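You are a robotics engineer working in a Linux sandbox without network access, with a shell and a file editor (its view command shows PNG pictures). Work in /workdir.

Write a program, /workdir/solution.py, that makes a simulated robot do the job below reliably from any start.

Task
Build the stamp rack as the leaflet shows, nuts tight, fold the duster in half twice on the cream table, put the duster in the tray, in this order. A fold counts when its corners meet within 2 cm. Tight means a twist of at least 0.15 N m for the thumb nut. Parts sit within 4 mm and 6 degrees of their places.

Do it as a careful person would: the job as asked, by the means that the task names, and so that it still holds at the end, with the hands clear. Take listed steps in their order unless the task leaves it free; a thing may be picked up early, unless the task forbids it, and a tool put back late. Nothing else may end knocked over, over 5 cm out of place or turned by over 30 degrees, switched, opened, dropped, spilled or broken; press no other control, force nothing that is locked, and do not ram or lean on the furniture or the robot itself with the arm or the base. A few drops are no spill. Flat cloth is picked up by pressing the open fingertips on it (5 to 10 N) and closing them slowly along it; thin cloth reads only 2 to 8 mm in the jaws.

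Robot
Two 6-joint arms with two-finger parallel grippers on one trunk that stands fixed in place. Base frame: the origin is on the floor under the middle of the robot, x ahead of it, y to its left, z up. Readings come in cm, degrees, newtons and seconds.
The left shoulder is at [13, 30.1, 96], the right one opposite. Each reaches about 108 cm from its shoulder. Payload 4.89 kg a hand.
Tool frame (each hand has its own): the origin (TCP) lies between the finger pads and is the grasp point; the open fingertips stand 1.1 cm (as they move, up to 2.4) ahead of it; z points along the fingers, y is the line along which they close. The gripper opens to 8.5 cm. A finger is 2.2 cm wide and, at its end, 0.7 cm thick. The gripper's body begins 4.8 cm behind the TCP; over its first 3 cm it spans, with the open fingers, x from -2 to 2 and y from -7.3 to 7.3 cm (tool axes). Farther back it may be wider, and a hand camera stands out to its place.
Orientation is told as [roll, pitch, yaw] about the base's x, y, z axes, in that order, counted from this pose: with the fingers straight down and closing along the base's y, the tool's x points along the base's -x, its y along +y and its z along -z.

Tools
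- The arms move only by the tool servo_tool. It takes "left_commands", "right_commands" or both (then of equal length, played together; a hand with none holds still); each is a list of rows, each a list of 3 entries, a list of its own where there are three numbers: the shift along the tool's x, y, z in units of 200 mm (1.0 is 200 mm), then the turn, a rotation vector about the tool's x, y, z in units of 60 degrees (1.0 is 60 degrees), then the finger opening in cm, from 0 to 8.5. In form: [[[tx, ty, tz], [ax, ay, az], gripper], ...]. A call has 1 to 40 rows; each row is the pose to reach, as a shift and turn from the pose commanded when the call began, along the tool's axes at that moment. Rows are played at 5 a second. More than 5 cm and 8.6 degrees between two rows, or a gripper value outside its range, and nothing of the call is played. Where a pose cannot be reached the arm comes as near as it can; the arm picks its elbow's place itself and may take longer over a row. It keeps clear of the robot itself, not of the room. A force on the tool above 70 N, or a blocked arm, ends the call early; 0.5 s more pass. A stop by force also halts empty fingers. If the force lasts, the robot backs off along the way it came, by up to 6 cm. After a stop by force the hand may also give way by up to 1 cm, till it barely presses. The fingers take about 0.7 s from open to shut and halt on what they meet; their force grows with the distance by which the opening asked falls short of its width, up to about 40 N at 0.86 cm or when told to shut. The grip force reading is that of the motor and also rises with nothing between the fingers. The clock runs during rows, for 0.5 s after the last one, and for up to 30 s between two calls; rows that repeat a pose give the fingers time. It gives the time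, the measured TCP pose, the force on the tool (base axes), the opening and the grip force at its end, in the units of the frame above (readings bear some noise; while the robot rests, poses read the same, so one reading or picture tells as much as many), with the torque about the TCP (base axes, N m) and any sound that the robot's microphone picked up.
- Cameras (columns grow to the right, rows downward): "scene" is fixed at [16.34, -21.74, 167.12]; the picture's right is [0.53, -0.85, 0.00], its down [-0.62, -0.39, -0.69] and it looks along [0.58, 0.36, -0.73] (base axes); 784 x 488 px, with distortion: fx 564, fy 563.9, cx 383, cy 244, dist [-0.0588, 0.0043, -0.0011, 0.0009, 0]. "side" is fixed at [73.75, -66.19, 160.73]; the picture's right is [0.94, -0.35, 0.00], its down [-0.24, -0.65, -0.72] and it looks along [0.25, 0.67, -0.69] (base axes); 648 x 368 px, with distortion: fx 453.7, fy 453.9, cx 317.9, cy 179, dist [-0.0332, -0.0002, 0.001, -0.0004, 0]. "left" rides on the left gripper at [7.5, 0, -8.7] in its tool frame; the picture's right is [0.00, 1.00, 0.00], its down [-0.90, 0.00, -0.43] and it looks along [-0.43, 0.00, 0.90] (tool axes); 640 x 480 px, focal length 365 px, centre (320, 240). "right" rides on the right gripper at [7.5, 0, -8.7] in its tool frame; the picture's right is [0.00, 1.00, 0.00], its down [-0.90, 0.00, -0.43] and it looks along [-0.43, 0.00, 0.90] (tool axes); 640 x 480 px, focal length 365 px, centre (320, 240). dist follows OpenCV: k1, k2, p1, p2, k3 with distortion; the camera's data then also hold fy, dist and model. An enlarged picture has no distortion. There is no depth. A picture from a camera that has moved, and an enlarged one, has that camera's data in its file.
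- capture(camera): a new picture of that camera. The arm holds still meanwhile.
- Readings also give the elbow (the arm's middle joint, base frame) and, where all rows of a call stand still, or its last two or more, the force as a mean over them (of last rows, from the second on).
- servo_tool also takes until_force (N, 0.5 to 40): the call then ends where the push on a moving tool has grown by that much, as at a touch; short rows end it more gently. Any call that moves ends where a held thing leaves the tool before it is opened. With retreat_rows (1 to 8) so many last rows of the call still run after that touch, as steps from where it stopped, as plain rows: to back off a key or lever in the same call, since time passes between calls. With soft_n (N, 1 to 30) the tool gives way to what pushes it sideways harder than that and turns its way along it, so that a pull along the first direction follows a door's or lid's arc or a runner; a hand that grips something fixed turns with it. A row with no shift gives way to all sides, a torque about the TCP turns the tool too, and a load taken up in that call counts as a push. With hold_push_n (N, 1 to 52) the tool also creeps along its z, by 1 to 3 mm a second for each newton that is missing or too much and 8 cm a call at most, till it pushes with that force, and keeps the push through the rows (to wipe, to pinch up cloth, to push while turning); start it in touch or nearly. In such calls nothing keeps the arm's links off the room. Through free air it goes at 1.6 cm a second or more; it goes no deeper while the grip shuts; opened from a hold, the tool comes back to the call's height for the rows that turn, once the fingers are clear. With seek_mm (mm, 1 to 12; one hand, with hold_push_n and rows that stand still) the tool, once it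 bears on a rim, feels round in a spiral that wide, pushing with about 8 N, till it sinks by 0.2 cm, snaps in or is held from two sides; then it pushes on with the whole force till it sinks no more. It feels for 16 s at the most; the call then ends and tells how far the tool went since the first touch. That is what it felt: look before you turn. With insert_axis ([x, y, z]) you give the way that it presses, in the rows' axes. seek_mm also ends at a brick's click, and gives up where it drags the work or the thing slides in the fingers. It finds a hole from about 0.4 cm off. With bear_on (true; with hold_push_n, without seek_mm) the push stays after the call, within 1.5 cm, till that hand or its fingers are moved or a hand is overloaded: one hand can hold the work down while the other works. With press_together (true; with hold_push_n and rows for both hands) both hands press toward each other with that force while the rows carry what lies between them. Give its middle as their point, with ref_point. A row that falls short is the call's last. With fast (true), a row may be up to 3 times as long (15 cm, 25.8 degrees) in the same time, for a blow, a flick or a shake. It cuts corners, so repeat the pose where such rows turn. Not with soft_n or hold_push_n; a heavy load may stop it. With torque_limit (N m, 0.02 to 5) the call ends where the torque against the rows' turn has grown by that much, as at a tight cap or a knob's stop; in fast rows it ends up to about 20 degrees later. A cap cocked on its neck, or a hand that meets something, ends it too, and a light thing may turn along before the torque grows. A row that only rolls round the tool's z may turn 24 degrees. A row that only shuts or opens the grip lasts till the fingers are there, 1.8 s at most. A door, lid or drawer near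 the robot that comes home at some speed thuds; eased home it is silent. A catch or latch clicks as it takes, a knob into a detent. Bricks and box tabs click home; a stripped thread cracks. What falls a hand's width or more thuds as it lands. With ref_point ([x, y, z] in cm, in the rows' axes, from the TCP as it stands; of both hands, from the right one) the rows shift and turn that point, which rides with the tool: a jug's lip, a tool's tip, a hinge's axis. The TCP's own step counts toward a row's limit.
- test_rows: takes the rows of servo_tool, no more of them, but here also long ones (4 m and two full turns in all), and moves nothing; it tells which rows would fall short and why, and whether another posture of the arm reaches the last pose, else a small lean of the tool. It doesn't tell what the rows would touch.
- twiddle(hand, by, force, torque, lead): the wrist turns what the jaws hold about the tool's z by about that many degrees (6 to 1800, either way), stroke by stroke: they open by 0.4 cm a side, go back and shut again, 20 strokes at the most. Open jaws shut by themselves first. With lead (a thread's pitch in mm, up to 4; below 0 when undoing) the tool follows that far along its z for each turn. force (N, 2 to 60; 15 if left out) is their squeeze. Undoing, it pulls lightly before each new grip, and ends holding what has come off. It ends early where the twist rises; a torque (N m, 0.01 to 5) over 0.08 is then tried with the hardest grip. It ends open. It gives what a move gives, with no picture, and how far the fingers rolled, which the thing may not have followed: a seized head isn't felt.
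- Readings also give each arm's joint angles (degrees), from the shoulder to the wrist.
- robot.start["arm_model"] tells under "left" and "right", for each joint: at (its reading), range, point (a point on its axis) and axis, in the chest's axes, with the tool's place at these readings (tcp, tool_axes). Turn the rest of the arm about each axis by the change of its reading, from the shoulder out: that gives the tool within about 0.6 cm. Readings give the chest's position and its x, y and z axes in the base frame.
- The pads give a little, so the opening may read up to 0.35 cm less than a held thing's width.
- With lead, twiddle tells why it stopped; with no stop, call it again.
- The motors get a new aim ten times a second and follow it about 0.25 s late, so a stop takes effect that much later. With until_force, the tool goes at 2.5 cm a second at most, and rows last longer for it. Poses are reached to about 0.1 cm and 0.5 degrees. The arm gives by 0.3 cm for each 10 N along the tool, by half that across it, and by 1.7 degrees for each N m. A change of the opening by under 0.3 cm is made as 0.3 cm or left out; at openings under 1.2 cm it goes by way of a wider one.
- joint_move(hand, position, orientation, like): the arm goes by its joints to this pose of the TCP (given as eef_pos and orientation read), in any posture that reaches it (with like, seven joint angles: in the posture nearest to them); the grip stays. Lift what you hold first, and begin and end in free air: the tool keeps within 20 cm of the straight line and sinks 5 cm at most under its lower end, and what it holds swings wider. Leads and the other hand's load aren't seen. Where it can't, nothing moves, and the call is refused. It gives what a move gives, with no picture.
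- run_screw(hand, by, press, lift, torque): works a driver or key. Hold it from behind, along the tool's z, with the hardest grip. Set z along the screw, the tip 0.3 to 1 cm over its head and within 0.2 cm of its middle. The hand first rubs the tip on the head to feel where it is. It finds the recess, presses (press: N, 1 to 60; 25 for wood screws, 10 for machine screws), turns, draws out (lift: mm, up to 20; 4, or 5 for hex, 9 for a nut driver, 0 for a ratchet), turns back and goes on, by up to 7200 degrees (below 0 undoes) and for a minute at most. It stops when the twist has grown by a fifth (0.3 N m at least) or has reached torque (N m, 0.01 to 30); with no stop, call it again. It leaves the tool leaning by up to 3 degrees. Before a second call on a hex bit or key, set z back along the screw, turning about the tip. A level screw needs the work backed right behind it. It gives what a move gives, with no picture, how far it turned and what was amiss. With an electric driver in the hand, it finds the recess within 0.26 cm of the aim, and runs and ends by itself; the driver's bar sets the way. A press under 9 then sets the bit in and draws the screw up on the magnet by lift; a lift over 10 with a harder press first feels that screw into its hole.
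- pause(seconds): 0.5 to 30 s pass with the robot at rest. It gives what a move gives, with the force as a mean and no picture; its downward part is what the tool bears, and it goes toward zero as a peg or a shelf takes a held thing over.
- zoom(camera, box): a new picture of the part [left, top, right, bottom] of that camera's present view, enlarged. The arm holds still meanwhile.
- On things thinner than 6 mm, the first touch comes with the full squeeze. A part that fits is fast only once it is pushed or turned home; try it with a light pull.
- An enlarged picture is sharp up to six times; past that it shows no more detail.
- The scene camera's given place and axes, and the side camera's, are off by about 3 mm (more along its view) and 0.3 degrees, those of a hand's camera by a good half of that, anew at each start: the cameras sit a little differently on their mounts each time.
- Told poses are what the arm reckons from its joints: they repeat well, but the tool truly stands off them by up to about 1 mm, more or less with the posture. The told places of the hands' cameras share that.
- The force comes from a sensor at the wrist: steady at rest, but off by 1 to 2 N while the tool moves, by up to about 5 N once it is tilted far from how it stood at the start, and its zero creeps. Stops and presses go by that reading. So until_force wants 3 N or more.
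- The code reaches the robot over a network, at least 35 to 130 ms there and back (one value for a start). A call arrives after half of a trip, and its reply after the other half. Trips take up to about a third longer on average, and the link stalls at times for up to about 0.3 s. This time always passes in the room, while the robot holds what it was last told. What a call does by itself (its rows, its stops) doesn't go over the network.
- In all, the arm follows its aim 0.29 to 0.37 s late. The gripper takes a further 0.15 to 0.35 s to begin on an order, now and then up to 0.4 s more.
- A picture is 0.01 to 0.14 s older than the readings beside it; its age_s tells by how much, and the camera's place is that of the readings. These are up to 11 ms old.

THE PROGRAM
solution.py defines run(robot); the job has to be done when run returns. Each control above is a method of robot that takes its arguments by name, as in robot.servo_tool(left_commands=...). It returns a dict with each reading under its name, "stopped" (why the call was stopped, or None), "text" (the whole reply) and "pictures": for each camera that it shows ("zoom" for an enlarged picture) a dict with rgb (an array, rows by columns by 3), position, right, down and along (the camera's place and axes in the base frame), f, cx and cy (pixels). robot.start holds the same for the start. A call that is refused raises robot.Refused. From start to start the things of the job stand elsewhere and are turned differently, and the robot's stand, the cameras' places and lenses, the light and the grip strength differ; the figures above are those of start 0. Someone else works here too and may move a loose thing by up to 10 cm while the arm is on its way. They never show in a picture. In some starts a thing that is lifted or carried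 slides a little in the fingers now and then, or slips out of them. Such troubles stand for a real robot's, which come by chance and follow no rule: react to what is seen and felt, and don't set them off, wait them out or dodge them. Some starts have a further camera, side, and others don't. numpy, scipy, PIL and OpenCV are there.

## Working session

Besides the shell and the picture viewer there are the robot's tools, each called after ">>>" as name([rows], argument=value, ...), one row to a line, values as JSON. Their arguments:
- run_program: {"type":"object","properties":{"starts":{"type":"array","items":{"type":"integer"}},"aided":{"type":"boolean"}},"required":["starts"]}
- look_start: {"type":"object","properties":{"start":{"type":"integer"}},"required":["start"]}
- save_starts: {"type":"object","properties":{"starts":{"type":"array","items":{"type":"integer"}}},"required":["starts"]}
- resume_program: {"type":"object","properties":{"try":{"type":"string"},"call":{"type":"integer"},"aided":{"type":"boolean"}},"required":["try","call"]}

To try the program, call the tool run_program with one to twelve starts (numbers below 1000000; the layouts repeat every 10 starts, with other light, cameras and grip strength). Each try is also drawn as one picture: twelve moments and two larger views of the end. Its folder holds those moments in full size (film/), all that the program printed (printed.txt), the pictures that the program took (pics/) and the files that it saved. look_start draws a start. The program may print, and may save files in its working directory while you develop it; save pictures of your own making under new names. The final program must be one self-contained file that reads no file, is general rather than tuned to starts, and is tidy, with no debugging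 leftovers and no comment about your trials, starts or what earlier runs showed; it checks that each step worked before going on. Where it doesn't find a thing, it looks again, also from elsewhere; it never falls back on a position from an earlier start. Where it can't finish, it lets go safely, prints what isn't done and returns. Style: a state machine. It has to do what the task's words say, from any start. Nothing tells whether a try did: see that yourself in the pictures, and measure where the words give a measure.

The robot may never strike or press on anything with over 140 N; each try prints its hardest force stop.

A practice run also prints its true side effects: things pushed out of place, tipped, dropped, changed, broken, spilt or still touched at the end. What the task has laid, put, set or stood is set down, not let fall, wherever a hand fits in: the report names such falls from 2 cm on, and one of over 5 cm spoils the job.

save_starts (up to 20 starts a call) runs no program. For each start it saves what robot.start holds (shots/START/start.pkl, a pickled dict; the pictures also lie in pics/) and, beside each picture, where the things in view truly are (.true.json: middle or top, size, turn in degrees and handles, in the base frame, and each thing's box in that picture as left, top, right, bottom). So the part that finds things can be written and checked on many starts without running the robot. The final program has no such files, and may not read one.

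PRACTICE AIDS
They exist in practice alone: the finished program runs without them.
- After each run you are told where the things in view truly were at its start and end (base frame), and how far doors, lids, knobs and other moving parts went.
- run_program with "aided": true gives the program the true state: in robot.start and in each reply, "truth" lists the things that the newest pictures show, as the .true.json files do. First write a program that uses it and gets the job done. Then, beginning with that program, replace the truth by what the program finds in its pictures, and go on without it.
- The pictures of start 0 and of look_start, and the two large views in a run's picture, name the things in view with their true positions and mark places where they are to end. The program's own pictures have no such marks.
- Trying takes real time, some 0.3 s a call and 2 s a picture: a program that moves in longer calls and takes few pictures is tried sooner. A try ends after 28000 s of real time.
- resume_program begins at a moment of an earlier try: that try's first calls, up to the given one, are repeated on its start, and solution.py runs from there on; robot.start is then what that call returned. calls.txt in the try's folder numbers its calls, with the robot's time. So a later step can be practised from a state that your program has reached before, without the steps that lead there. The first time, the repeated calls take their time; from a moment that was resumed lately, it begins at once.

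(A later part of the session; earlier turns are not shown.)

>>> run_program(starts=[80,81,82,83,84,85,86,87,88,89], aided=true)

```text
start 80: the program ran to its end; ended at 403 s after 178 calls; force stops 0; side effects: duster is still touched; picture: runs/029_start80/film.png
truly, at the start (base frame, cm): stamp rack base middle [90.6, 48.0, 75.1], turned -90.0 degrees; small ink pad middle [90.5, 68.0, 74.8], turned -90.0 degrees; rack post middle [81.5, 69.0, 80.0], turned -90.0 degrees; rack post middle [81.5, 51.0, 80.0], turned -90.0 degrees; slotted bar middle [67.5, 60.0, 76.9], turned -90.0 degrees; round stamp middle [80.5, 60.0, 78.5], turned -90.0 degrees; round stamp middle [73.7, 43.9, 76.9], turned -76.0 degrees; round stamp middle [80.5, 64.6, 78.5], turned -90.0 degrees; thumb nut middle [62.2, 51.2, 74.7], turned -169.0 degrees; stamp knob middle [87.6, 62.7, 75.1], turned -34.0 degrees; stamp knob middle [74.0, 60.0, 76.7], turned 90.0 degrees; stamp knob middle [76.1, 52.8, 76.7], turned -120.0 degrees; duster middle [82.4, 24.0, 75.9], its own corners [[76.5, 17.2, 74.1], [73.1, 26.1, 75.0], [86.7, 27.1, 74.1], [90.4, 15.4, 74.1]], 32% lying open; cream table top [98.5, 29.0, 74.0], turned -90.0 degrees; duster tray top [82.2, -10.0, 74.4], turned -65.0 degrees; tray middle [82.2, -10.0, 75.2], turned -65.0 degrees
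truly, at the end (base frame, cm): stamp rack base middle [90.6, 48.0, 75.1], turned -90.0 degrees; small ink pad middle [90.5, 68.0, 74.8], turned -90.0 degrees; rack post middle [81.5, 69.0, 80.0], turned -90.0 degrees; rack post middle [81.5, 51.0, 80.0], turned -90.0 degrees; slotted bar middle [67.5, 60.0, 76.9], turned -90.0 degrees; round stamp middle [80.5, 60.0, 78.5], turned -90.0 degrees; round stamp middle [66.4, 84.1, 76.9], turned -168.0 degrees; round stamp middle [80.5, 64.6, 78.5], turned -90.0 degrees; thumb nut middle [62.2, 51.2, 74.7], turned -169.0 degrees; stamp knob middle [87.6, 62.7, 75.1], turned -34.0 degrees; stamp knob middle [74.0, 60.0, 76.7], turned 90.0 degrees; stamp knob middle [76.1, 52.8, 76.7], turned -120.0 degrees; duster middle [72.0, 14.6, 114.1], its own corners [[68.1, 12.8, 96.2], [72.0, 12.4, 113.0], [72.5, 21.1, 130.9], [71.8, 16.6, 101.1]], 14% lying open; cream table top [98.5, 29.0, 74.0], turned -90.0 degrees; duster tray top [82.2, -10.0, 74.4], turned -65.0 degrees; tray middle [82.2, -10.0, 75.2], turned -65.0 degrees
[18 25s] >> v 1.30 -45
[72 132s] >> hangs [33.0, 33.3, 36.4]
[105 205s] >> hangs [35.7]
[132 281s] >> view 671 34.8x23.8 [18.3 24.  31.3 35.7 39.3 39.6]
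[149 329s] >> view 598 34.8x19.8 [17.  17.8 30.1 34.2 34.4 38.9]
[166 374s] >> view 645 31.8x24.1 [22.4 24.  24.9 29.9 32.2 38.9]
[178 403s] >> LIMIT
[178 403s] >> END real 751 pics 51

start 81: the program ran to its end; ended at 400 s after 173 calls; force stops 0; side effects: duster is still touched; picture: runs/029_start81/film.png
truly, at the start (base frame, cm): stamp rack base middle [95.4, 47.2, 75.1], turned -90.0 degrees; small ink pad middle [97.6, 65.9, 74.8], turned -70.0 degrees; rack post middle [86.5, 64.0, 80.0], turned -90.0 degrees; rack post middle [86.5, 46.0, 80.0], turned -90.0 degrees; slotted bar middle [72.5, 55.0, 76.9], turned -90.0 degrees; round stamp middle [85.5, 55.0, 78.5], turned -90.0 degrees; round stamp middle [78.8, 63.8, 78.5], turned 44.0 degrees; round stamp middle [85.5, 59.6, 78.5], turned -90.0 degrees; thumb nut middle [74.1, 39.8, 74.7], turned 69.0 degrees; thumb nut middle [85.4, 39.1, 74.7], turned -44.0 degrees; stamp knob middle [97.0, 71.2, 75.1], turned 21.0 degrees; stamp knob middle [79.0, 55.0, 76.7], turned 90.0 degrees; stamp knob middle [65.2, 52.0, 75.1], turned -142.0 degrees; duster middle [83.2, 11.2, 75.8], its own corners [[77.2, 2.0, 74.1], [75.5, 13.2, 75.9], [88.6, 15.6, 74.1], [93.4, 7.1, 74.4]], 29% lying open; cream table top [103.5, 24.0, 74.0], turned -90.0 degrees; duster tray top [81.7, -15.4, 74.4], turned -84.0 degrees
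truly, at the end (base frame, cm): stamp rack base middle [95.4, 47.2, 75.1], turned -90.0 degrees; small ink pad middle [97.6, 65.9, 74.8], turned -70.0 degrees; rack post middle [86.5, 64.0, 80.0], turned -90.0 degrees; rack post middle [86.5, 46.0, 80.0], turned -90.0 degrees; slotted bar middle [72.5, 55.0, 76.9], turned -90.0 degrees; round stamp middle [85.5, 55.0, 78.5], turned -90.0 degrees; round stamp middle [78.8, 63.8, 78.5], turned 44.0 degrees; round stamp middle [85.5, 59.6, 78.5], turned -90.0 degrees; thumb nut middle [71.4, 78.9, 74.7], turned -15.0 degrees; thumb nut middle [75.5, 78.9, 74.7], turned -136.0 degrees; stamp knob middle [97.0, 71.2, 75.1], turned 21.0 degrees; stamp knob middle [79.0, 55.0, 76.7], turned 90.0 degrees; stamp knob middle [65.2, 52.0, 75.1], turned -142.0 degrees; duster middle [80.0, 21.8, 98.7], its own corners [[76.6, 5.8, 107.1], [78.5, 29.9, 103.5], [80.6, 35.8, 86.6], [81.1, 6.0, 89.3]], 15% lying open; cream table top [103.5, 24.0, 74.0], turned -90.0 degrees; duster tray top [81.7, -15.4, 74.4], turned -84.0 degrees
[72 138s] >> hangs [25.2, 38.1]
[99 208s] >> view 714 35.2x24.5 [14.1 24.6 34.4 35.6 38.9 40.4]
[116 252s] >> view 659 35.2x20.2 [13.4 16.1 33.5 35.4 37.3 37.5]
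[123 272s] >> the duster slipped out of the fingers
[128 283s] >> view 603 34.8x20.0 [10.2 13.4 32.8 35.2 35.7 36.2]
[145 329s] >> view 615 35.0x19.8 [13.6 16.6 29.9 32.  33.9 38.1]
[162 373s] >> view 597 31.2x20.2 [14.4 15.5 26.1 27.1 28.4 32.5]
[173 400s] >> LIMIT
[173 400s] >> END real 671 pics 43

start 82: the program ran to its end; ended at 359 s after 168 calls; force stops 0; side effects: none; picture: runs/029_start82/film.png
truly, at the start (base frame, cm): stamp rack base middle [94.9, 41.6, 75.1], turned -91.0 degrees; small ink pad middle [89.6, 62.4, 74.8], turned -101.0 degrees; rack post middle [81.5, 64.0, 80.0], turned -90.0 degrees; rack post middle [81.5, 46.0, 80.0], turned -90.0 degrees; slotted bar middle [67.5, 55.0, 76.9], turned -90.0 degrees; round stamp middle [80.5, 55.0, 78.5], turned -90.0 degrees; round stamp middle [86.8, 53.0, 75.4], turned -180.0 degrees; round stamp middle [80.5, 59.6, 78.5], turned -90.0 degrees; thumb nut middle [71.3, 68.7, 75.2], turned 179.0 degrees; thumb nut middle [88.4, 72.0, 74.7], turned -73.0 degrees; stamp knob middle [76.8, 43.4, 76.7], turned 3.0 degrees; stamp knob middle [74.0, 55.0, 76.7], turned 90.0 degrees; stamp knob middle [60.2, 53.9, 75.1], turned 81.0 degrees; duster middle [86.0, 9.7, 76.0], its own corners [[78.9, 2.6, 74.1], [79.4, 14.1, 76.5], [92.1, 12.5, 74.1], [92.6, 1.4, 74.2]], 29% lying open; cream table top [98.5, 24.0, 74.0], turned -90.0 degrees; duster tray top [77.7, -13.9, 74.4], turned -51.0 degrees
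truly, at the end (base frame, cm): stamp rack base middle [94.9, 41.6, 75.1], turned -91.0 degrees; small ink pad middle [89.6, 62.4, 74.8], turned -101.0 degrees; rack post middle [81.5, 64.0, 80.0], turned -90.0 degrees; rack post middle [81.5, 46.0, 80.0], turned -90.0 degrees; slotted bar middle [67.5, 55.0, 76.9], turned -90.0 degrees; round stamp middle [80.5, 55.0, 78.5], turned -90.0 degrees; round stamp middle [86.8, 53.0, 75.4], turned -180.0 degrees; round stamp middle [80.5, 59.6, 78.5], turned -90.0 degrees; thumb nut middle [71.3, 68.7, 75.2], turned 179.0 degrees; thumb nut middle [88.4, 72.0, 74.7], turned -73.0 degrees; stamp knob middle [76.8, 43.4, 76.7], turned 3.0 degrees; stamp knob middle [74.0, 55.0, 76.7], turned 90.0 degrees; stamp knob middle [60.2, 53.9, 75.1], turned 81.0 degrees; duster middle [78.3, -12.1, 74.9], its own corners [[85.9, -16.3, 76.5], [87.1, -16.9, 74.5], [77.9, -23.2, 74.5], [76.3, -23.2, 74.5]], 27% lying open; cream table top [98.5, 24.0, 74.0], turned -90.0 degrees; duster tray top [80.8, -12.1, 74.4], turned -58.0 degrees
[99 212s] >> view 639 35.3x19.6 [13.4 13.9 33.9 35.8 37.1 37.7]
[116 258s] >> fold1 436 36.0x12.9 [12.6 13.2 35.1 35.5 37.  38.2]
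[122 272s] >> end 2 2.20 0.48
[129 285s] >> fold2 219 17.8x13.2 [ 1.3  3.3 11.5 11.6 12.9 13.3]
[135 299s] >> end 4 2.20 0.57
[147 320s] >> end 4 1.30 0.60
[159 342s] >> end 4 0.00 0.48
[168 358s] >> tray 214 17.4x13.1 [ 1.6  2.4 10.8 11.2 12.  12.5]
[168 358s] >> END real 637 pics 52

start 83: the program ran to its end; ended at 115 s after 73 calls; force stops 0; side effects: duster is still touched; picture: runs/029_start83/film.png
truly, at the start (base frame, cm): stamp rack base middle [98.6, 39.3, 75.1], turned -97.0 degrees; small ink pad middle [95.9, 57.0, 74.8], turned -95.0 degrees; rack post middle [86.5, 59.0, 80.0], turned -90.0 degrees; rack post middle [86.5, 41.0, 80.0], turned -90.0 degrees; slotted bar middle [72.5, 50.0, 76.9], turned -90.0 degrees; round stamp middle [85.5, 50.0, 78.5], turned -90.0 degrees; round stamp middle [75.9, 35.8, 76.9], turned -66.0 degrees; round stamp middle [85.5, 54.6, 78.5], turned -90.0 degrees; thumb nut middle [88.6, 34.5, 74.7], turned 10.0 degrees; thumb nut middle [79.2, 63.9, 75.2], turned -6.0 degrees; stamp knob middle [82.5, 31.0, 75.1], turned 129.0 degrees; stamp knob middle [79.0, 50.0, 76.7], turned 90.0 degrees; stamp knob middle [94.5, 63.5, 75.1], turned 15.0 degrees; duster middle [92.5, 12.8, 75.7], its own corners [[87.4, 2.7, 74.1], [84.5, 14.2, 76.2], [95.0, 18.3, 74.1], [104.7, 8.1, 74.5]], 36% lying open; cream table top [103.5, 19.0, 74.0], turned -90.0 degrees; duster tray top [85.1, -16.9, 74.4], turned -79.0 degrees
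truly, at the end (base frame, cm): stamp rack base middle [98.6, 39.3, 75.1], turned -97.0 degrees; small ink pad middle [95.9, 57.0, 74.8], turned -95.0 degrees; rack post middle [86.5, 59.0, 80.0], turned -90.0 degrees; rack post middle [86.5, 41.0, 80.0], turned -90.0 degrees; slotted bar middle [72.5, 50.0, 76.9], turned -90.0 degrees; round stamp middle [85.5, 50.0, 78.5], turned -90.0 degrees; round stamp middle [71.5, 73.8, 76.9], turned -154.0 degrees; round stamp middle [85.5, 54.6, 78.5], turned -90.0 degrees; thumb nut middle [75.5, 74.1, 74.7], turned -74.0 degrees; thumb nut middle [79.2, 63.9, 75.2], turned -6.0 degrees; stamp knob middle [79.5, 74.1, 75.1], turned 124.0 degrees; stamp knob middle [79.0, 50.0, 76.7], turned 90.0 degrees; stamp knob middle [94.5, 63.5, 75.1], turned 15.0 degrees; duster middle [76.8, 5.8, 125.2], its own corners [[80.0, 9.6, 121.0], [76.5, 11.0, 133.0], [81.8, 10.3, 117.6], [72.1, 5.6, 108.7]], 14% lying open; cream table top [103.5, 19.0, 74.0], turned -90.0 degrees; duster tray top [85.1, -16.9, 74.4], turned -79.0 degrees
[28 52s] >> v 1.30 0
[73 115s] >> hangs ['ing large and re', 'ing large and re', 'ing large and re', 'ing large and re', 'ing large
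[73 115s] >> END real 172 pics 29

start 84: the program ran to its end; ended at 337 s after 178 calls; force stops 0; side effects: duster is still touched; picture: runs/029_start84/film.png
truly, at the start (base frame, cm): stamp rack base middle [95.8, 41.4, 75.1], turned -93.0 degrees; small ink pad middle [98.2, 61.9, 74.8], turned -83.0 degrees; rack post middle [86.5, 59.0, 80.0], turned -90.0 degrees; rack post middle [86.5, 41.0, 80.0], turned -90.0 degrees; slotted bar middle [72.5, 50.0, 76.9], turned -90.0 degrees; round stamp middle [85.5, 50.0, 78.5], turned -90.0 degrees; round stamp middle [99.4, 65.4, 76.4], turned 156.0 degrees; round stamp middle [85.5, 54.6, 78.5], turned -90.0 degrees; thumb nut middle [82.4, 41.0, 76.3], turned 107.0 degrees; thumb nut middle [64.9, 44.5, 74.7], turned -92.0 degrees; stamp knob middle [87.4, 36.5, 75.1], turned -120.0 degrees; stamp knob middle [79.0, 50.0, 76.7], turned 90.0 degrees; stamp knob middle [72.8, 29.5, 75.2], turned -137.0 degrees; duster middle [86.4, 9.7, 75.6], its own corners [[81.6, 0.6, 74.1], [77.9, 10.7, 74.1], [91.4, 14.9, 74.1], [97.9, 7.7, 74.4]], 33% lying open; cream table top [103.5, 19.0, 74.0], turned -90.0 degrees; duster tray top [86.6, -19.5, 74.4], turned -107.0 degrees
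truly, at the end (base frame, cm): stamp rack base middle [95.8, 41.4, 75.1], turned -93.0 degrees; small ink pad middle [98.2, 61.9, 74.8], turned -83.0 degrees; rack post middle [86.5, 59.0, 80.0], turned -90.0 degrees; rack post middle [86.5, 41.0, 80.0], turned -90.0 degrees; slotted bar middle [72.5, 50.0, 76.9], turned -90.0 degrees; round stamp middle [85.5, 50.0, 78.5], turned -90.0 degrees; round stamp middle [99.4, 65.4, 76.4], turned 156.0 degrees; round stamp middle [85.5, 54.6, 78.5], turned -90.0 degrees; thumb nut middle [82.4, 41.0, 76.3], turned 107.0 degrees; thumb nut middle [64.9, 44.5, 74.7], turned -92.0 degrees; stamp knob middle [71.8, 73.5, 75.1], turned 146.0 degrees; stamp knob middle [79.0, 50.0, 76.7], turned 90.0 degrees; stamp knob middle [75.8, 73.1, 75.2], turned -136.0 degrees; duster middle [74.6, 1.4, 84.9], its own corners [[72.8, -10.7, 74.6], [80.8, 10.3, 88.3], [75.7, 5.8, 95.8], [74.6, -1.5, 74.1]], 17% lying open; cream table top [103.5, 19.0, 74.0], turned -90.0 degrees; duster tray top [88.6, -19.5, 74.4], turned -109.0 degrees
[23 39s] >> v 2.20 0
[61 109s] >> hangs [28.6, 35.5]
[70 138s] >> the hand stopped on its way (fell short)
[75 150s] >> view 489 39.8x20.5 [14.5 22.9 23.8 33.2 33.6 39.3]
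[178 337s] >> hangs [31.6, 27.2, 27.2, 27.1, 28.5, 33.9]
[178 337s] >> END real 681 pics 61

start 85: the program ran to its end; ended at 400 s after 180 calls; force stops 0; side effects: duster is still touched; picture: runs/029_start85/film.png
truly, at the start (base frame, cm): stamp rack base middle [91.3, 39.4, 75.1], turned -89.0 degrees; small ink pad middle [92.0, 58.9, 74.8], turned -76.0 degrees; rack post middle [81.5, 59.0, 80.0], turned -90.0 degrees; rack post middle [81.5, 41.0, 80.0], turned -90.0 degrees; slotted bar middle [67.5, 50.0, 76.9], turned -90.0 degrees; round stamp middle [80.5, 50.0, 78.5], turned -90.0 degrees; round stamp middle [85.2, 36.6, 75.6], turned -54.0 degrees; round stamp middle [80.5, 54.6, 78.5], turned -90.0 degrees; thumb nut middle [73.3, 64.3, 74.7], turned 36.0 degrees; thumb nut middle [95.7, 61.8, 74.7], turned -127.0 degrees; stamp knob middle [74.6, 31.4, 75.1], turned 179.0 degrees; stamp knob middle [74.0, 50.0, 76.7], turned 90.0 degrees; stamp knob middle [90.6, 52.9, 75.1], turned 164.0 degrees; duster middle [81.3, 7.0, 75.7], its own corners [[70.6, 1.3, 74.1], [73.6, 13.3, 75.0], [87.1, 8.0, 74.1], [81.7, -0.1, 76.6]], 34% lying open; cream table top [98.5, 19.0, 74.0], turned -90.0 degrees; duster tray top [78.1, -20.2, 74.4], turned -84.0 degrees
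truly, at the end (base frame, cm): stamp rack base middle [92.2, 39.6, 75.1], turned -88.0 degrees; small ink pad middle [92.0, 58.9, 74.8], turned -76.0 degrees; rack post middle [81.5, 59.0, 80.0], turned -90.0 degrees; rack post middle [81.5, 41.0, 80.0], turned -90.0 degrees; slotted bar middle [67.5, 50.0, 76.9], turned -90.0 degrees; round stamp middle [80.5, 50.0, 78.5], turned -90.0 degrees; round stamp middle [85.4, 37.7, 75.6], turned -44.0 degrees; round stamp middle [80.5, 54.6, 78.5], turned -90.0 degrees; thumb nut middle [73.3, 64.3, 74.7], turned 36.0 degrees; thumb nut middle [95.7, 61.8, 74.7], turned -127.0 degrees; stamp knob middle [70.5, 74.0, 75.1], turned 178.0 degrees; stamp knob middle [74.0, 50.0, 76.7], turned 90.0 degrees; stamp knob middle [90.6, 52.9, 75.1], turned 164.0 degrees; duster middle [70.2, 9.7, 114.9], its own corners [[71.7, 6.0, 132.2], [73.6, 4.1, 104.3], [72.7, 10.7, 94.7], [77.4, 8.6, 114.0]], 11% lying open; cream table top [98.5, 19.0, 74.0], turned -90.0 degrees; duster tray top [78.1, -20.2, 74.4], turned -84.0 degrees
[23 36s] >> v 2.20 -45
[61 112s] >> hangs [34.2, 35.1]
[88 182s] >> view 629 34.6x21.5 [15.6 18.6 33.7 35.2 37.3 39.5]
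[105 223s] >> view 576 34.5x20.4 [14.1 18.1 32.3 35.  36.1 38.4]
[122 267s] >> view 501 32.6x18.3 [14.8 16.1 29.6 33.8 34.3 36.1]
[139 311s] >> view 577 29.8x27.2 [21.5 23.8 24.6 29.5 29.8 39.9]
[156 354s] >> view 409 28.8x17.6 [13.7 15.6 25.5 28.8 30.3 31.4]
[180 400s] >> LIMIT
[180 400s] >> END real 803 pics 46

start 86: the program ran to its end; ended at 404 s after 197 calls; force stops 0; side effects: none; picture: runs/029_start86/film.png
truly, at the start (base frame, cm): stamp rack base middle [92.4, 40.3, 75.1], turned -77.0 degrees; small ink pad middle [91.9, 64.5, 74.8], turned -65.0 degrees; rack post middle [81.5, 64.0, 80.0], turned -90.0 degrees; rack post middle [81.5, 46.0, 80.0], turned -90.0 degrees; slotted bar middle [67.5, 55.0, 76.9], turned -90.0 degrees; round stamp middle [80.5, 55.0, 78.5], turned -90.0 degrees; round stamp middle [69.5, 72.3, 76.9], turned 36.0 degrees; round stamp middle [80.5, 59.6, 78.5], turned -90.0 degrees; thumb nut middle [75.0, 64.5, 76.3], turned 90.0 degrees; thumb nut middle [77.7, 35.4, 74.7], turned -25.0 degrees; stamp knob middle [76.5, 72.7, 75.1], turned 9.0 degrees; stamp knob middle [74.0, 55.0, 76.7], turned 90.0 degrees; stamp knob middle [90.6, 69.9, 75.2], turned -154.0 degrees; duster middle [83.9, 16.7, 75.8], its own corners [[79.1, 6.0, 74.1], [74.8, 15.0, 74.7], [89.9, 22.7, 74.1], [93.0, 15.7, 74.1]], 31% lying open; cream table top [98.5, 24.0, 74.0], turned -90.0 degrees; duster tray top [78.1, -15.1, 74.4], turned -103.0 degrees
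truly, at the end (base frame, cm): stamp rack base middle [92.4, 40.3, 75.1], turned -77.0 degrees; small ink pad middle [91.9, 64.5, 74.8], turned -65.0 degrees; rack post middle [81.5, 64.0, 80.0], turned -90.0 degrees; rack post middle [81.5, 46.0, 80.0], turned -90.0 degrees; slotted bar middle [67.5, 55.0, 76.9], turned -90.0 degrees; round stamp middle [80.5, 55.0, 78.5], turned -90.0 degrees; round stamp middle [69.5, 72.3, 76.9], turned 36.0 degrees; round stamp middle [80.5, 59.6, 78.5], turned -90.0 degrees; thumb nut middle [75.0, 64.5, 76.3], turned 90.0 degrees; thumb nut middle [66.6, 79.2, 74.7], turned -24.0 degrees; stamp knob middle [76.5, 72.7, 75.1], turned 9.0 degrees; stamp knob middle [74.0, 55.0, 76.7], turned 90.0 degrees; stamp knob middle [90.6, 69.9, 75.2], turned -154.0 degrees; duster middle [76.5, 27.7, 75.9], its own corners [[77.0, 31.1, 74.1], [76.5, 36.8, 74.1], [74.3, 28.8, 74.2], [72.2, 22.2, 74.1]], 25% lying open; cream table top [98.5, 24.0, 74.0], turned -90.0 degrees; duster tray top [81.3, -15.5, 74.4], turned -103.0 degrees
[70 136s] >> view 521 36.7x24.2 [16.1 19.1 24.2 32.6 33.  36.8]
[90 181s] >> hangs [35.4]
[99 209s] >> the hand stopped on its way (fell short)
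[104 221s] >> view 461 38.1x20.4 [14.  18.2 23.2 30.6 32.1 36.9]
[188 382s] >> hangs [28.2, 30.6, 33.3, 34.1, 36.2]
[191 387s] >> the duster slipped out of the fingers
[196 399s] >> view 213 19.7x14.2 [ 3.5  5.7  6.9  8.3 10.1 15.2]
[197 403s] >> LIMIT
[197 403s] >> END real 704 pics 64

start 87: the program ran to its end; ended at 405 s after 175 calls; force stops 1, the hardest at 70 N; side effects: duster is still touched; picture: runs/029_start87/film.png
truly, at the start (base frame, cm): stamp rack base middle [91.1, 51.8, 75.1], turned -93.0 degrees; small ink pad middle [90.8, 69.1, 74.8], turned -94.0 degrees; rack post middle [81.5, 69.0, 80.0], turned -90.0 degrees; rack post middle [81.5, 51.0, 80.0], turned -90.0 degrees; slotted bar middle [67.5, 60.0, 76.9], turned -90.0 degrees; round stamp middle [80.5, 60.0, 78.5], turned -90.0 degrees; round stamp middle [61.3, 59.9, 76.9], turned 66.0 degrees; round stamp middle [80.5, 64.6, 78.5], turned -90.0 degrees; thumb nut middle [93.1, 76.1, 74.7], turned 141.0 degrees; thumb nut middle [82.5, 54.9, 76.3], turned 74.0 degrees; stamp knob middle [78.8, 43.3, 75.1], turned 36.0 degrees; stamp knob middle [74.0, 60.0, 76.7], turned 90.0 degrees; stamp knob middle [77.8, 77.2, 75.1], turned -104.0 degrees; duster middle [85.2, 24.9, 75.8], its own corners [[79.4, 17.8, 74.1], [76.5, 26.5, 74.6], [91.5, 30.0, 74.1], [90.5, 14.0, 74.1]], 33% lying open; cream table top [98.5, 29.0, 74.0], turned -90.0 degrees; duster tray top [80.0, -9.5, 74.4], turned -87.0 degrees
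truly, at the end (base frame, cm): stamp rack base middle [91.1, 51.8, 75.1], turned -93.0 degrees; small ink pad middle [90.8, 69.1, 74.8], turned -94.0 degrees; rack post middle [81.5, 69.0, 80.0], turned -90.0 degrees; rack post middle [81.5, 51.0, 80.0], turned -90.0 degrees; slotted bar middle [67.5, 60.0, 76.9], turned -90.0 degrees; round stamp middle [80.5, 60.0, 78.5], turned -90.0 degrees; round stamp middle [61.3, 59.9, 76.9], turned 66.0 degrees; round stamp middle [80.5, 64.6, 78.5], turned -90.0 degrees; thumb nut middle [93.1, 76.1, 74.7], turned 141.0 degrees; thumb nut middle [82.5, 54.9, 76.3], turned 74.0 degrees; stamp knob middle [66.7, 83.9, 75.1], turned 33.0 degrees; stamp knob middle [74.0, 60.0, 76.7], turned 90.0 degrees; stamp knob middle [77.8, 77.2, 75.1], turned -104.0 degrees; duster middle [72.8, 25.6, 74.5], its own corners [[62.7, 41.6, 74.6], [62.7, 9.2, 75.3], [76.1, 8.0, 75.0], [75.7, 41.7, 76.6]], 61% lying open; cream table top [98.5, 29.0, 74.0], turned -90.0 degrees; duster tray top [80.0, -9.5, 74.4], turned -87.0 degrees
[18 23s] >> v 2.20 0
[73 132s] >> hangs [29.9, 33.0, 36.7]
[100 206s] >> view 618 34.3x20.6 [15.8 17.7 32.7 34.5 37.2 37.8]
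[117 249s] >> view 616 35.0x19.6 [12.4 14.8 33.1 35.3 36.3 37.2]
[135 298s] >> view 618 34.5x20.3 [13.8 18.2 34.3 34.5 37.8 38. ]
[152 344s] >> view 637 35.2x20.4 [15.6 15.8 32.8 35.5 37.1 38.1]
[169 386s] >> view 628 34.9x20.1 [15.2 15.9 34.2 34.9 37.8 38. ]
[175 404s] >> LIMIT
[175 404s] >> END real 781 pics 47

start 88: the program ran to its end; ended at 87 s after 63 calls; force stops 0; side effects: duster is still touched; picture: runs/029_start88/film.png
truly, at the start (base frame, cm): stamp rack base middle [94.6, 53.1, 75.1], turned -90.0 degrees; small ink pad middle [90.1, 70.1, 74.8], turned -88.0 degrees; rack post middle [81.5, 74.0, 80.0], turned -90.0 degrees; rack post middle [81.5, 56.0, 80.0], turned -90.0 degrees; slotted bar middle [67.5, 65.0, 76.9], turned -90.0 degrees; round stamp middle [80.5, 65.0, 78.5], turned -90.0 degrees; round stamp middle [76.0, 50.6, 76.9], turned -86.0 degrees; round stamp middle [80.5, 69.6, 78.5], turned -90.0 degrees; thumb nut middle [91.9, 79.8, 74.7], turned -64.0 degrees; thumb nut middle [60.9, 66.4, 74.7], turned 48.0 degrees; stamp knob middle [68.1, 79.3, 75.1], turned 76.0 degrees; stamp knob middle [74.0, 65.0, 76.7], turned 90.0 degrees; stamp knob middle [84.4, 82.6, 75.1], turned -4.0 degrees; duster middle [78.7, 22.1, 76.0], its own corners [[72.4, 17.9, 74.1], [71.4, 27.4, 75.8], [83.4, 24.0, 74.1], [86.2, 13.7, 74.1]], 31% lying open; cream table top [98.5, 34.0, 74.0], turned -90.0 degrees; duster tray top [76.2, -5.1, 74.4], turned -70.0 degrees
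truly, at the end (base frame, cm): stamp rack base middle [94.6, 53.1, 75.1], turned -90.0 degrees; small ink pad middle [90.1, 70.1, 74.8], turned -88.0 degrees; rack post middle [81.5, 74.0, 80.0], turned -90.0 degrees; rack post middle [81.5, 56.0, 80.0], turned -90.0 degrees; slotted bar middle [67.5, 65.0, 76.9], turned -90.0 degrees; round stamp middle [80.5, 65.0, 78.5], turned -90.0 degrees; round stamp middle [66.6, 89.1, 76.9], turned -174.0 degrees; round stamp middle [80.5, 69.6, 78.5], turned -90.0 degrees; thumb nut middle [91.9, 79.8, 74.7], turned -64.0 degrees; thumb nut middle [60.9, 66.4, 74.7], turned 48.0 degrees; stamp knob middle [68.1, 79.3, 75.1], turned 76.0 degrees; stamp knob middle [74.0, 65.0, 76.7], turned 90.0 degrees; stamp knob middle [84.4, 82.6, 75.1], turned -4.0 degrees; duster middle [72.6, 20.3, 124.6], its own corners [[68.8, 20.0, 112.2], [73.4, 25.7, 132.4], [75.7, 24.7, 117.4], [74.3, 16.9, 111.2]], 13% lying open; cream table top [98.5, 34.0, 74.0], turned -90.0 degrees; duster tray top [76.2, -5.1, 74.4], turned -70.0 degrees
[18 24s] >> v 0.00 0
[63 87s] >> hangs ['ing large and re', 'ing large and re', 'ing large and re', 'ing large and re', 'ing large 
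[63 87s] >> END real 203 pics 29

start 89: the program ran to its end; ended at 401 s after 185 calls; force stops 0; side effects: duster is still touched; picture: runs/029_start89/film.png
truly, at the start (base frame, cm): stamp rack base middle [93.0, 42.6, 75.1], turned -104.0 degrees; small ink pad middle [90.2, 64.2, 74.8], turned -74.0 degrees; rack post middle [81.5, 64.0, 80.0], turned -90.0 degrees; rack post middle [81.5, 46.0, 80.0], turned -90.0 degrees; slotted bar middle [67.5, 55.0, 76.9], turned -90.0 degrees; round stamp middle [80.5, 55.0, 78.5], turned -90.0 degrees; round stamp middle [74.0, 39.4, 76.9], turned 53.0 degrees; round stamp middle [80.5, 59.6, 78.5], turned -90.0 degrees; thumb nut middle [77.6, 65.6, 76.3], turned 49.0 degrees; thumb nut middle [88.7, 73.3, 74.7], turned 46.0 degrees; stamp knob middle [81.2, 37.2, 75.1], turned 55.0 degrees; stamp knob middle [74.0, 55.0, 76.7], turned 90.0 degrees; stamp knob middle [99.5, 67.4, 75.1], turned -52.0 degrees; duster middle [86.3, 14.2, 75.4], its own corners [[81.3, 7.6, 74.1], [78.2, 16.0, 76.4], [91.8, 19.6, 74.1], [96.5, 11.1, 74.1]], 32% lying open; cream table top [98.5, 24.0, 74.0], turned -90.0 degrees; duster tray top [81.6, -14.4, 74.4], turned -73.0 degrees
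truly, at the end (base frame, cm): stamp rack base middle [93.0, 42.6, 75.1], turned -104.0 degrees; small ink pad middle [90.2, 64.2, 74.8], turned -74.0 degrees; rack post middle [81.5, 64.0, 80.0], turned -90.0 degrees; rack post middle [81.5, 46.0, 80.0], turned -90.0 degrees; slotted bar middle [67.5, 55.0, 76.9], turned -90.0 degrees; round stamp middle [80.5, 55.0, 78.5], turned -90.0 degrees; round stamp middle [66.9, 78.7, 76.9], turned -35.0 degrees; round stamp middle [80.5, 59.6, 78.5], turned -90.0 degrees; thumb nut middle [88.7, 73.3, 74.7], turned 46.0 degrees; stamp knob middle [70.5, 78.9, 75.1], turned 57.0 degrees; stamp knob middle [74.0, 55.0, 76.7], turned 90.0 degrees; stamp knob middle [99.5, 67.4, 75.1], turned -52.0 degrees; duster middle [74.9, 23.4, 74.5], its own corners [[81.1, 6.4, 76.4], [74.8, 33.4, 74.3], [66.0, 41.8, 74.2], [64.5, 6.6, 74.1]], 69% lying open; cream table top [98.5, 24.0, 74.0], turned -90.0 degrees; duster tray top [81.6, -14.4, 74.4], turned -73.0 degrees; stamp parts board middle [74.5, 55.0, 75.3], turned -90.0 degrees
[23 38s] >> v 2.20 0
[85 135s] >> hangs ['ing large and re', 'ing large and re', 'ing large and re', 'ing large and re', 22.4, 36.1
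[112 209s] >> view 633 35.6x19.9 [12.5 17.6 34.6 35.7 36.5 39.8]
[129 256s] >> view 675 35.4x21.4 [14.8 14.9 32.8 35.5 35.8 38.6]
[146 304s] >> view 626 34.5x20.4 [16.  17.2 29.8 34.2 34.5 37.3]
[163 351s] >> view 584 34.8x20.9 [13.  19.7 27.1 27.1 29.4 37. ]
[180 394s] >> view 585 35.7x20.1 [12.2 16.8 27.7 28.7 35.1 38.5]
[185 401s] >> LIMIT
[185 401s] >> END real 750 pics 53
```

```bash
cd /workdir && export PYTHONPATH=$PYTHONPATH:/workdir; for s in 80 81 82 83 84 85 86 87 88 89; do echo -n "$s: "; grep -h " hang \|caught" runs/029_start$s/log.txt | sed 's/^\[[^]]*\] //; s/hang //; s/, / /g; s/left/L/; s/right/R/' | awk '{printf "%s; ",$0}' | cut -c1-520; echo; done; grep -h -B2 -A1 "70 N\|fell short" runs/029_start8[467]/log.txt | cut -c1-220; rm -f tmp/a.png; python3 cs.py -6 029_80:3,4,5,6,9,10 029_81:3,4,5,6,9,10 029_87:3,5,6,9,10,14
```

```text
80: L [3 20 30 36]; L [3 20 30 36]; caught 0.21 33.02; R [3 11 30 35]; R [3 10 30 35]; caught 0.21 33.34; L [1 22 29 38]; L [1 22 29 38]; caught 0.16 36.38; L [2 18 31 37]; L [2 18 31 37]; caught 0.21 35.74; L [3 19 30 35]; L [3 19 30 35]; 

81: L [3 18 19 26]; L [3 18 20 27]; caught 0.14 25.16; R [2 15 33 40]; R [2 16 33 40]; caught 0.14 38.11; 

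82: L [11 19 22 29]; L [11 20 24 29]; caught 0.21 26.89; R [3 15 30 36]; R [3 15 31 36]; caught 0.21 34.16; L [2 23 27 38]; L [2 23 27 38]; caught 0.15 35.32; 

83: L [4 10 14 22]; L [4 10 14 22]; L [4 10 14 22]; L [4 10 14 22]; L [4 10 14 22]; L [4 10 14 22]; L [4 10 14 22]; L [4 10 14 23]; L [4 10 14 23]; L [4 10 14 23]; L [4 10 14 23]; L [4 10 14 23]; 

84: L [3 18 22 30]; L [3 18 22 30]; caught 0.19 28.60; R [3 19 29 37]; R [3 19 29 37]; caught 0.19 35.52; L [3 17 20 31]; L [3 17 30 31]; caught 0.42 31.59; R [2 7 29 30]; R [2 7 29 30]; caught 0.30 27.16; L [2 4 28 28]; L [2 4 28 28]; caught 0.42 27.16; R [1 4 28 28]; R [1 4 28 28]; caught 0.30 27.13; L [2 3 28 29]; L [2 3 28 29]; caught 0.27 28.52; R [6 14 32 35]; R [6 14 32 35]; caught 0.15 33.91; 

85: L [3 17 29 36]; L [3 17 29 36]; caught 0.16 34.17; R [2 17 29 37]; R [2 17 29 37]; caught 0.16 35.13; L [3 17 24 32]; L [3 17 24 32]; caught 0.20 30.36; 

86: L [4 14 30 34]; L [4 14 29 34]; caught 0.20 30.31; R [2 16 32 37]; R [1 17 32 37]; caught 0.16 35.56; L [2 19 29 37]; L [2 19 29 37]; caught 0.55 35.35; L [3 15 17 29]; L [3 15 17 29]; caught 0.23 28.16; R [4 15 25 32]; R [4 15 25 33]; caught 0.20 30.55; L [3 14 30 35]; L [3 14 30 35]; caught 0.31 33.26; R [1 17 26 36]; R [1 18 26 36]; caught 0.20 34.12; L [2 21 28 37]; L [2 21 28 38]; caught 0.16 36.23; 

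87: L [2 12 27 33]; L [3 12 27 33]; caught 0.15 29.93; R [4 13 31 34]; R [4 13 31 35]; caught 0.80 32.97; L [3 17 31 38]; L [3 17 31 38]; caught 0.12 36.67; 

88: L [3 14 19 20]; L [3 14 19 20]; L [3 14 19 20]; L [3 14 19 20]; L [3 14 19 20]; L [3 14 19 21]; L [3 14 19 21]; L [3 14 19 21]; L [3 14 19 21]; L [3 14 19 21]; L [3 14 19 21]; L [3 14 19 21]; 

89: L [2 15 19 23]; L [2 15 19 23]; L [2 15 20 23]; L [2 15 20 24]; L [2 15 20 24]; L [2 15 20 24]; L [2 15 19 24]; L [2 15 20 24]; L [2 15 20 24]; L [2 15 20 24]; caught 0.22 22.42; R [1 17 32 37]; R [1 17 32 37]; caught 0.14 36.14; 

[67 130s] carry right 0.3 [-7.2  0.9 21.7] left 0.19 [-0.4 -0.1  0.1] 
[70 138s] carry left 0.19 [-0.4  0.5  0.1] 
[70 138s] >> the hand stopped on its way (fell short)
[73 146s] carry 
--
[62 118s] carry right 0.12 [-7.3  0.4 22.4] left 0.16 [-0.3 -0.7  0. ] 
[65 124s] carry left 0.16 [-0.4  0.  -0.1] 
[65 124s] >> the hand stopped on its way (fell short)
[68 132s] carry 
--
[96 202s] carry left 0.31 [-0.5 -1.5  0.2] right 0.74 [-7.6  2.5 24.1] 
[99 209s] carry left 0.31 [ 0.2  0.  -0.3] 
[99 209s] >> the hand stopped on its way (fell short)
[102 217s] carry 
--
[120 252s] mark [-0.2  -0.04  0.  ]
[121 254s] carry 
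[123 262s] !! stopped in row 15 (right hand): the force on the tool passed its limit at 70 N (the readings are from after the stop); the commanded pose is now the measured one
[124 270s] pinched left 0.2 [ 0.8 -2.6  6.9] [67.16 38.91 76.58] 0 right 0.25 [-1.6  2.3  9.8] [67.73  9.26 76.58] 1
```

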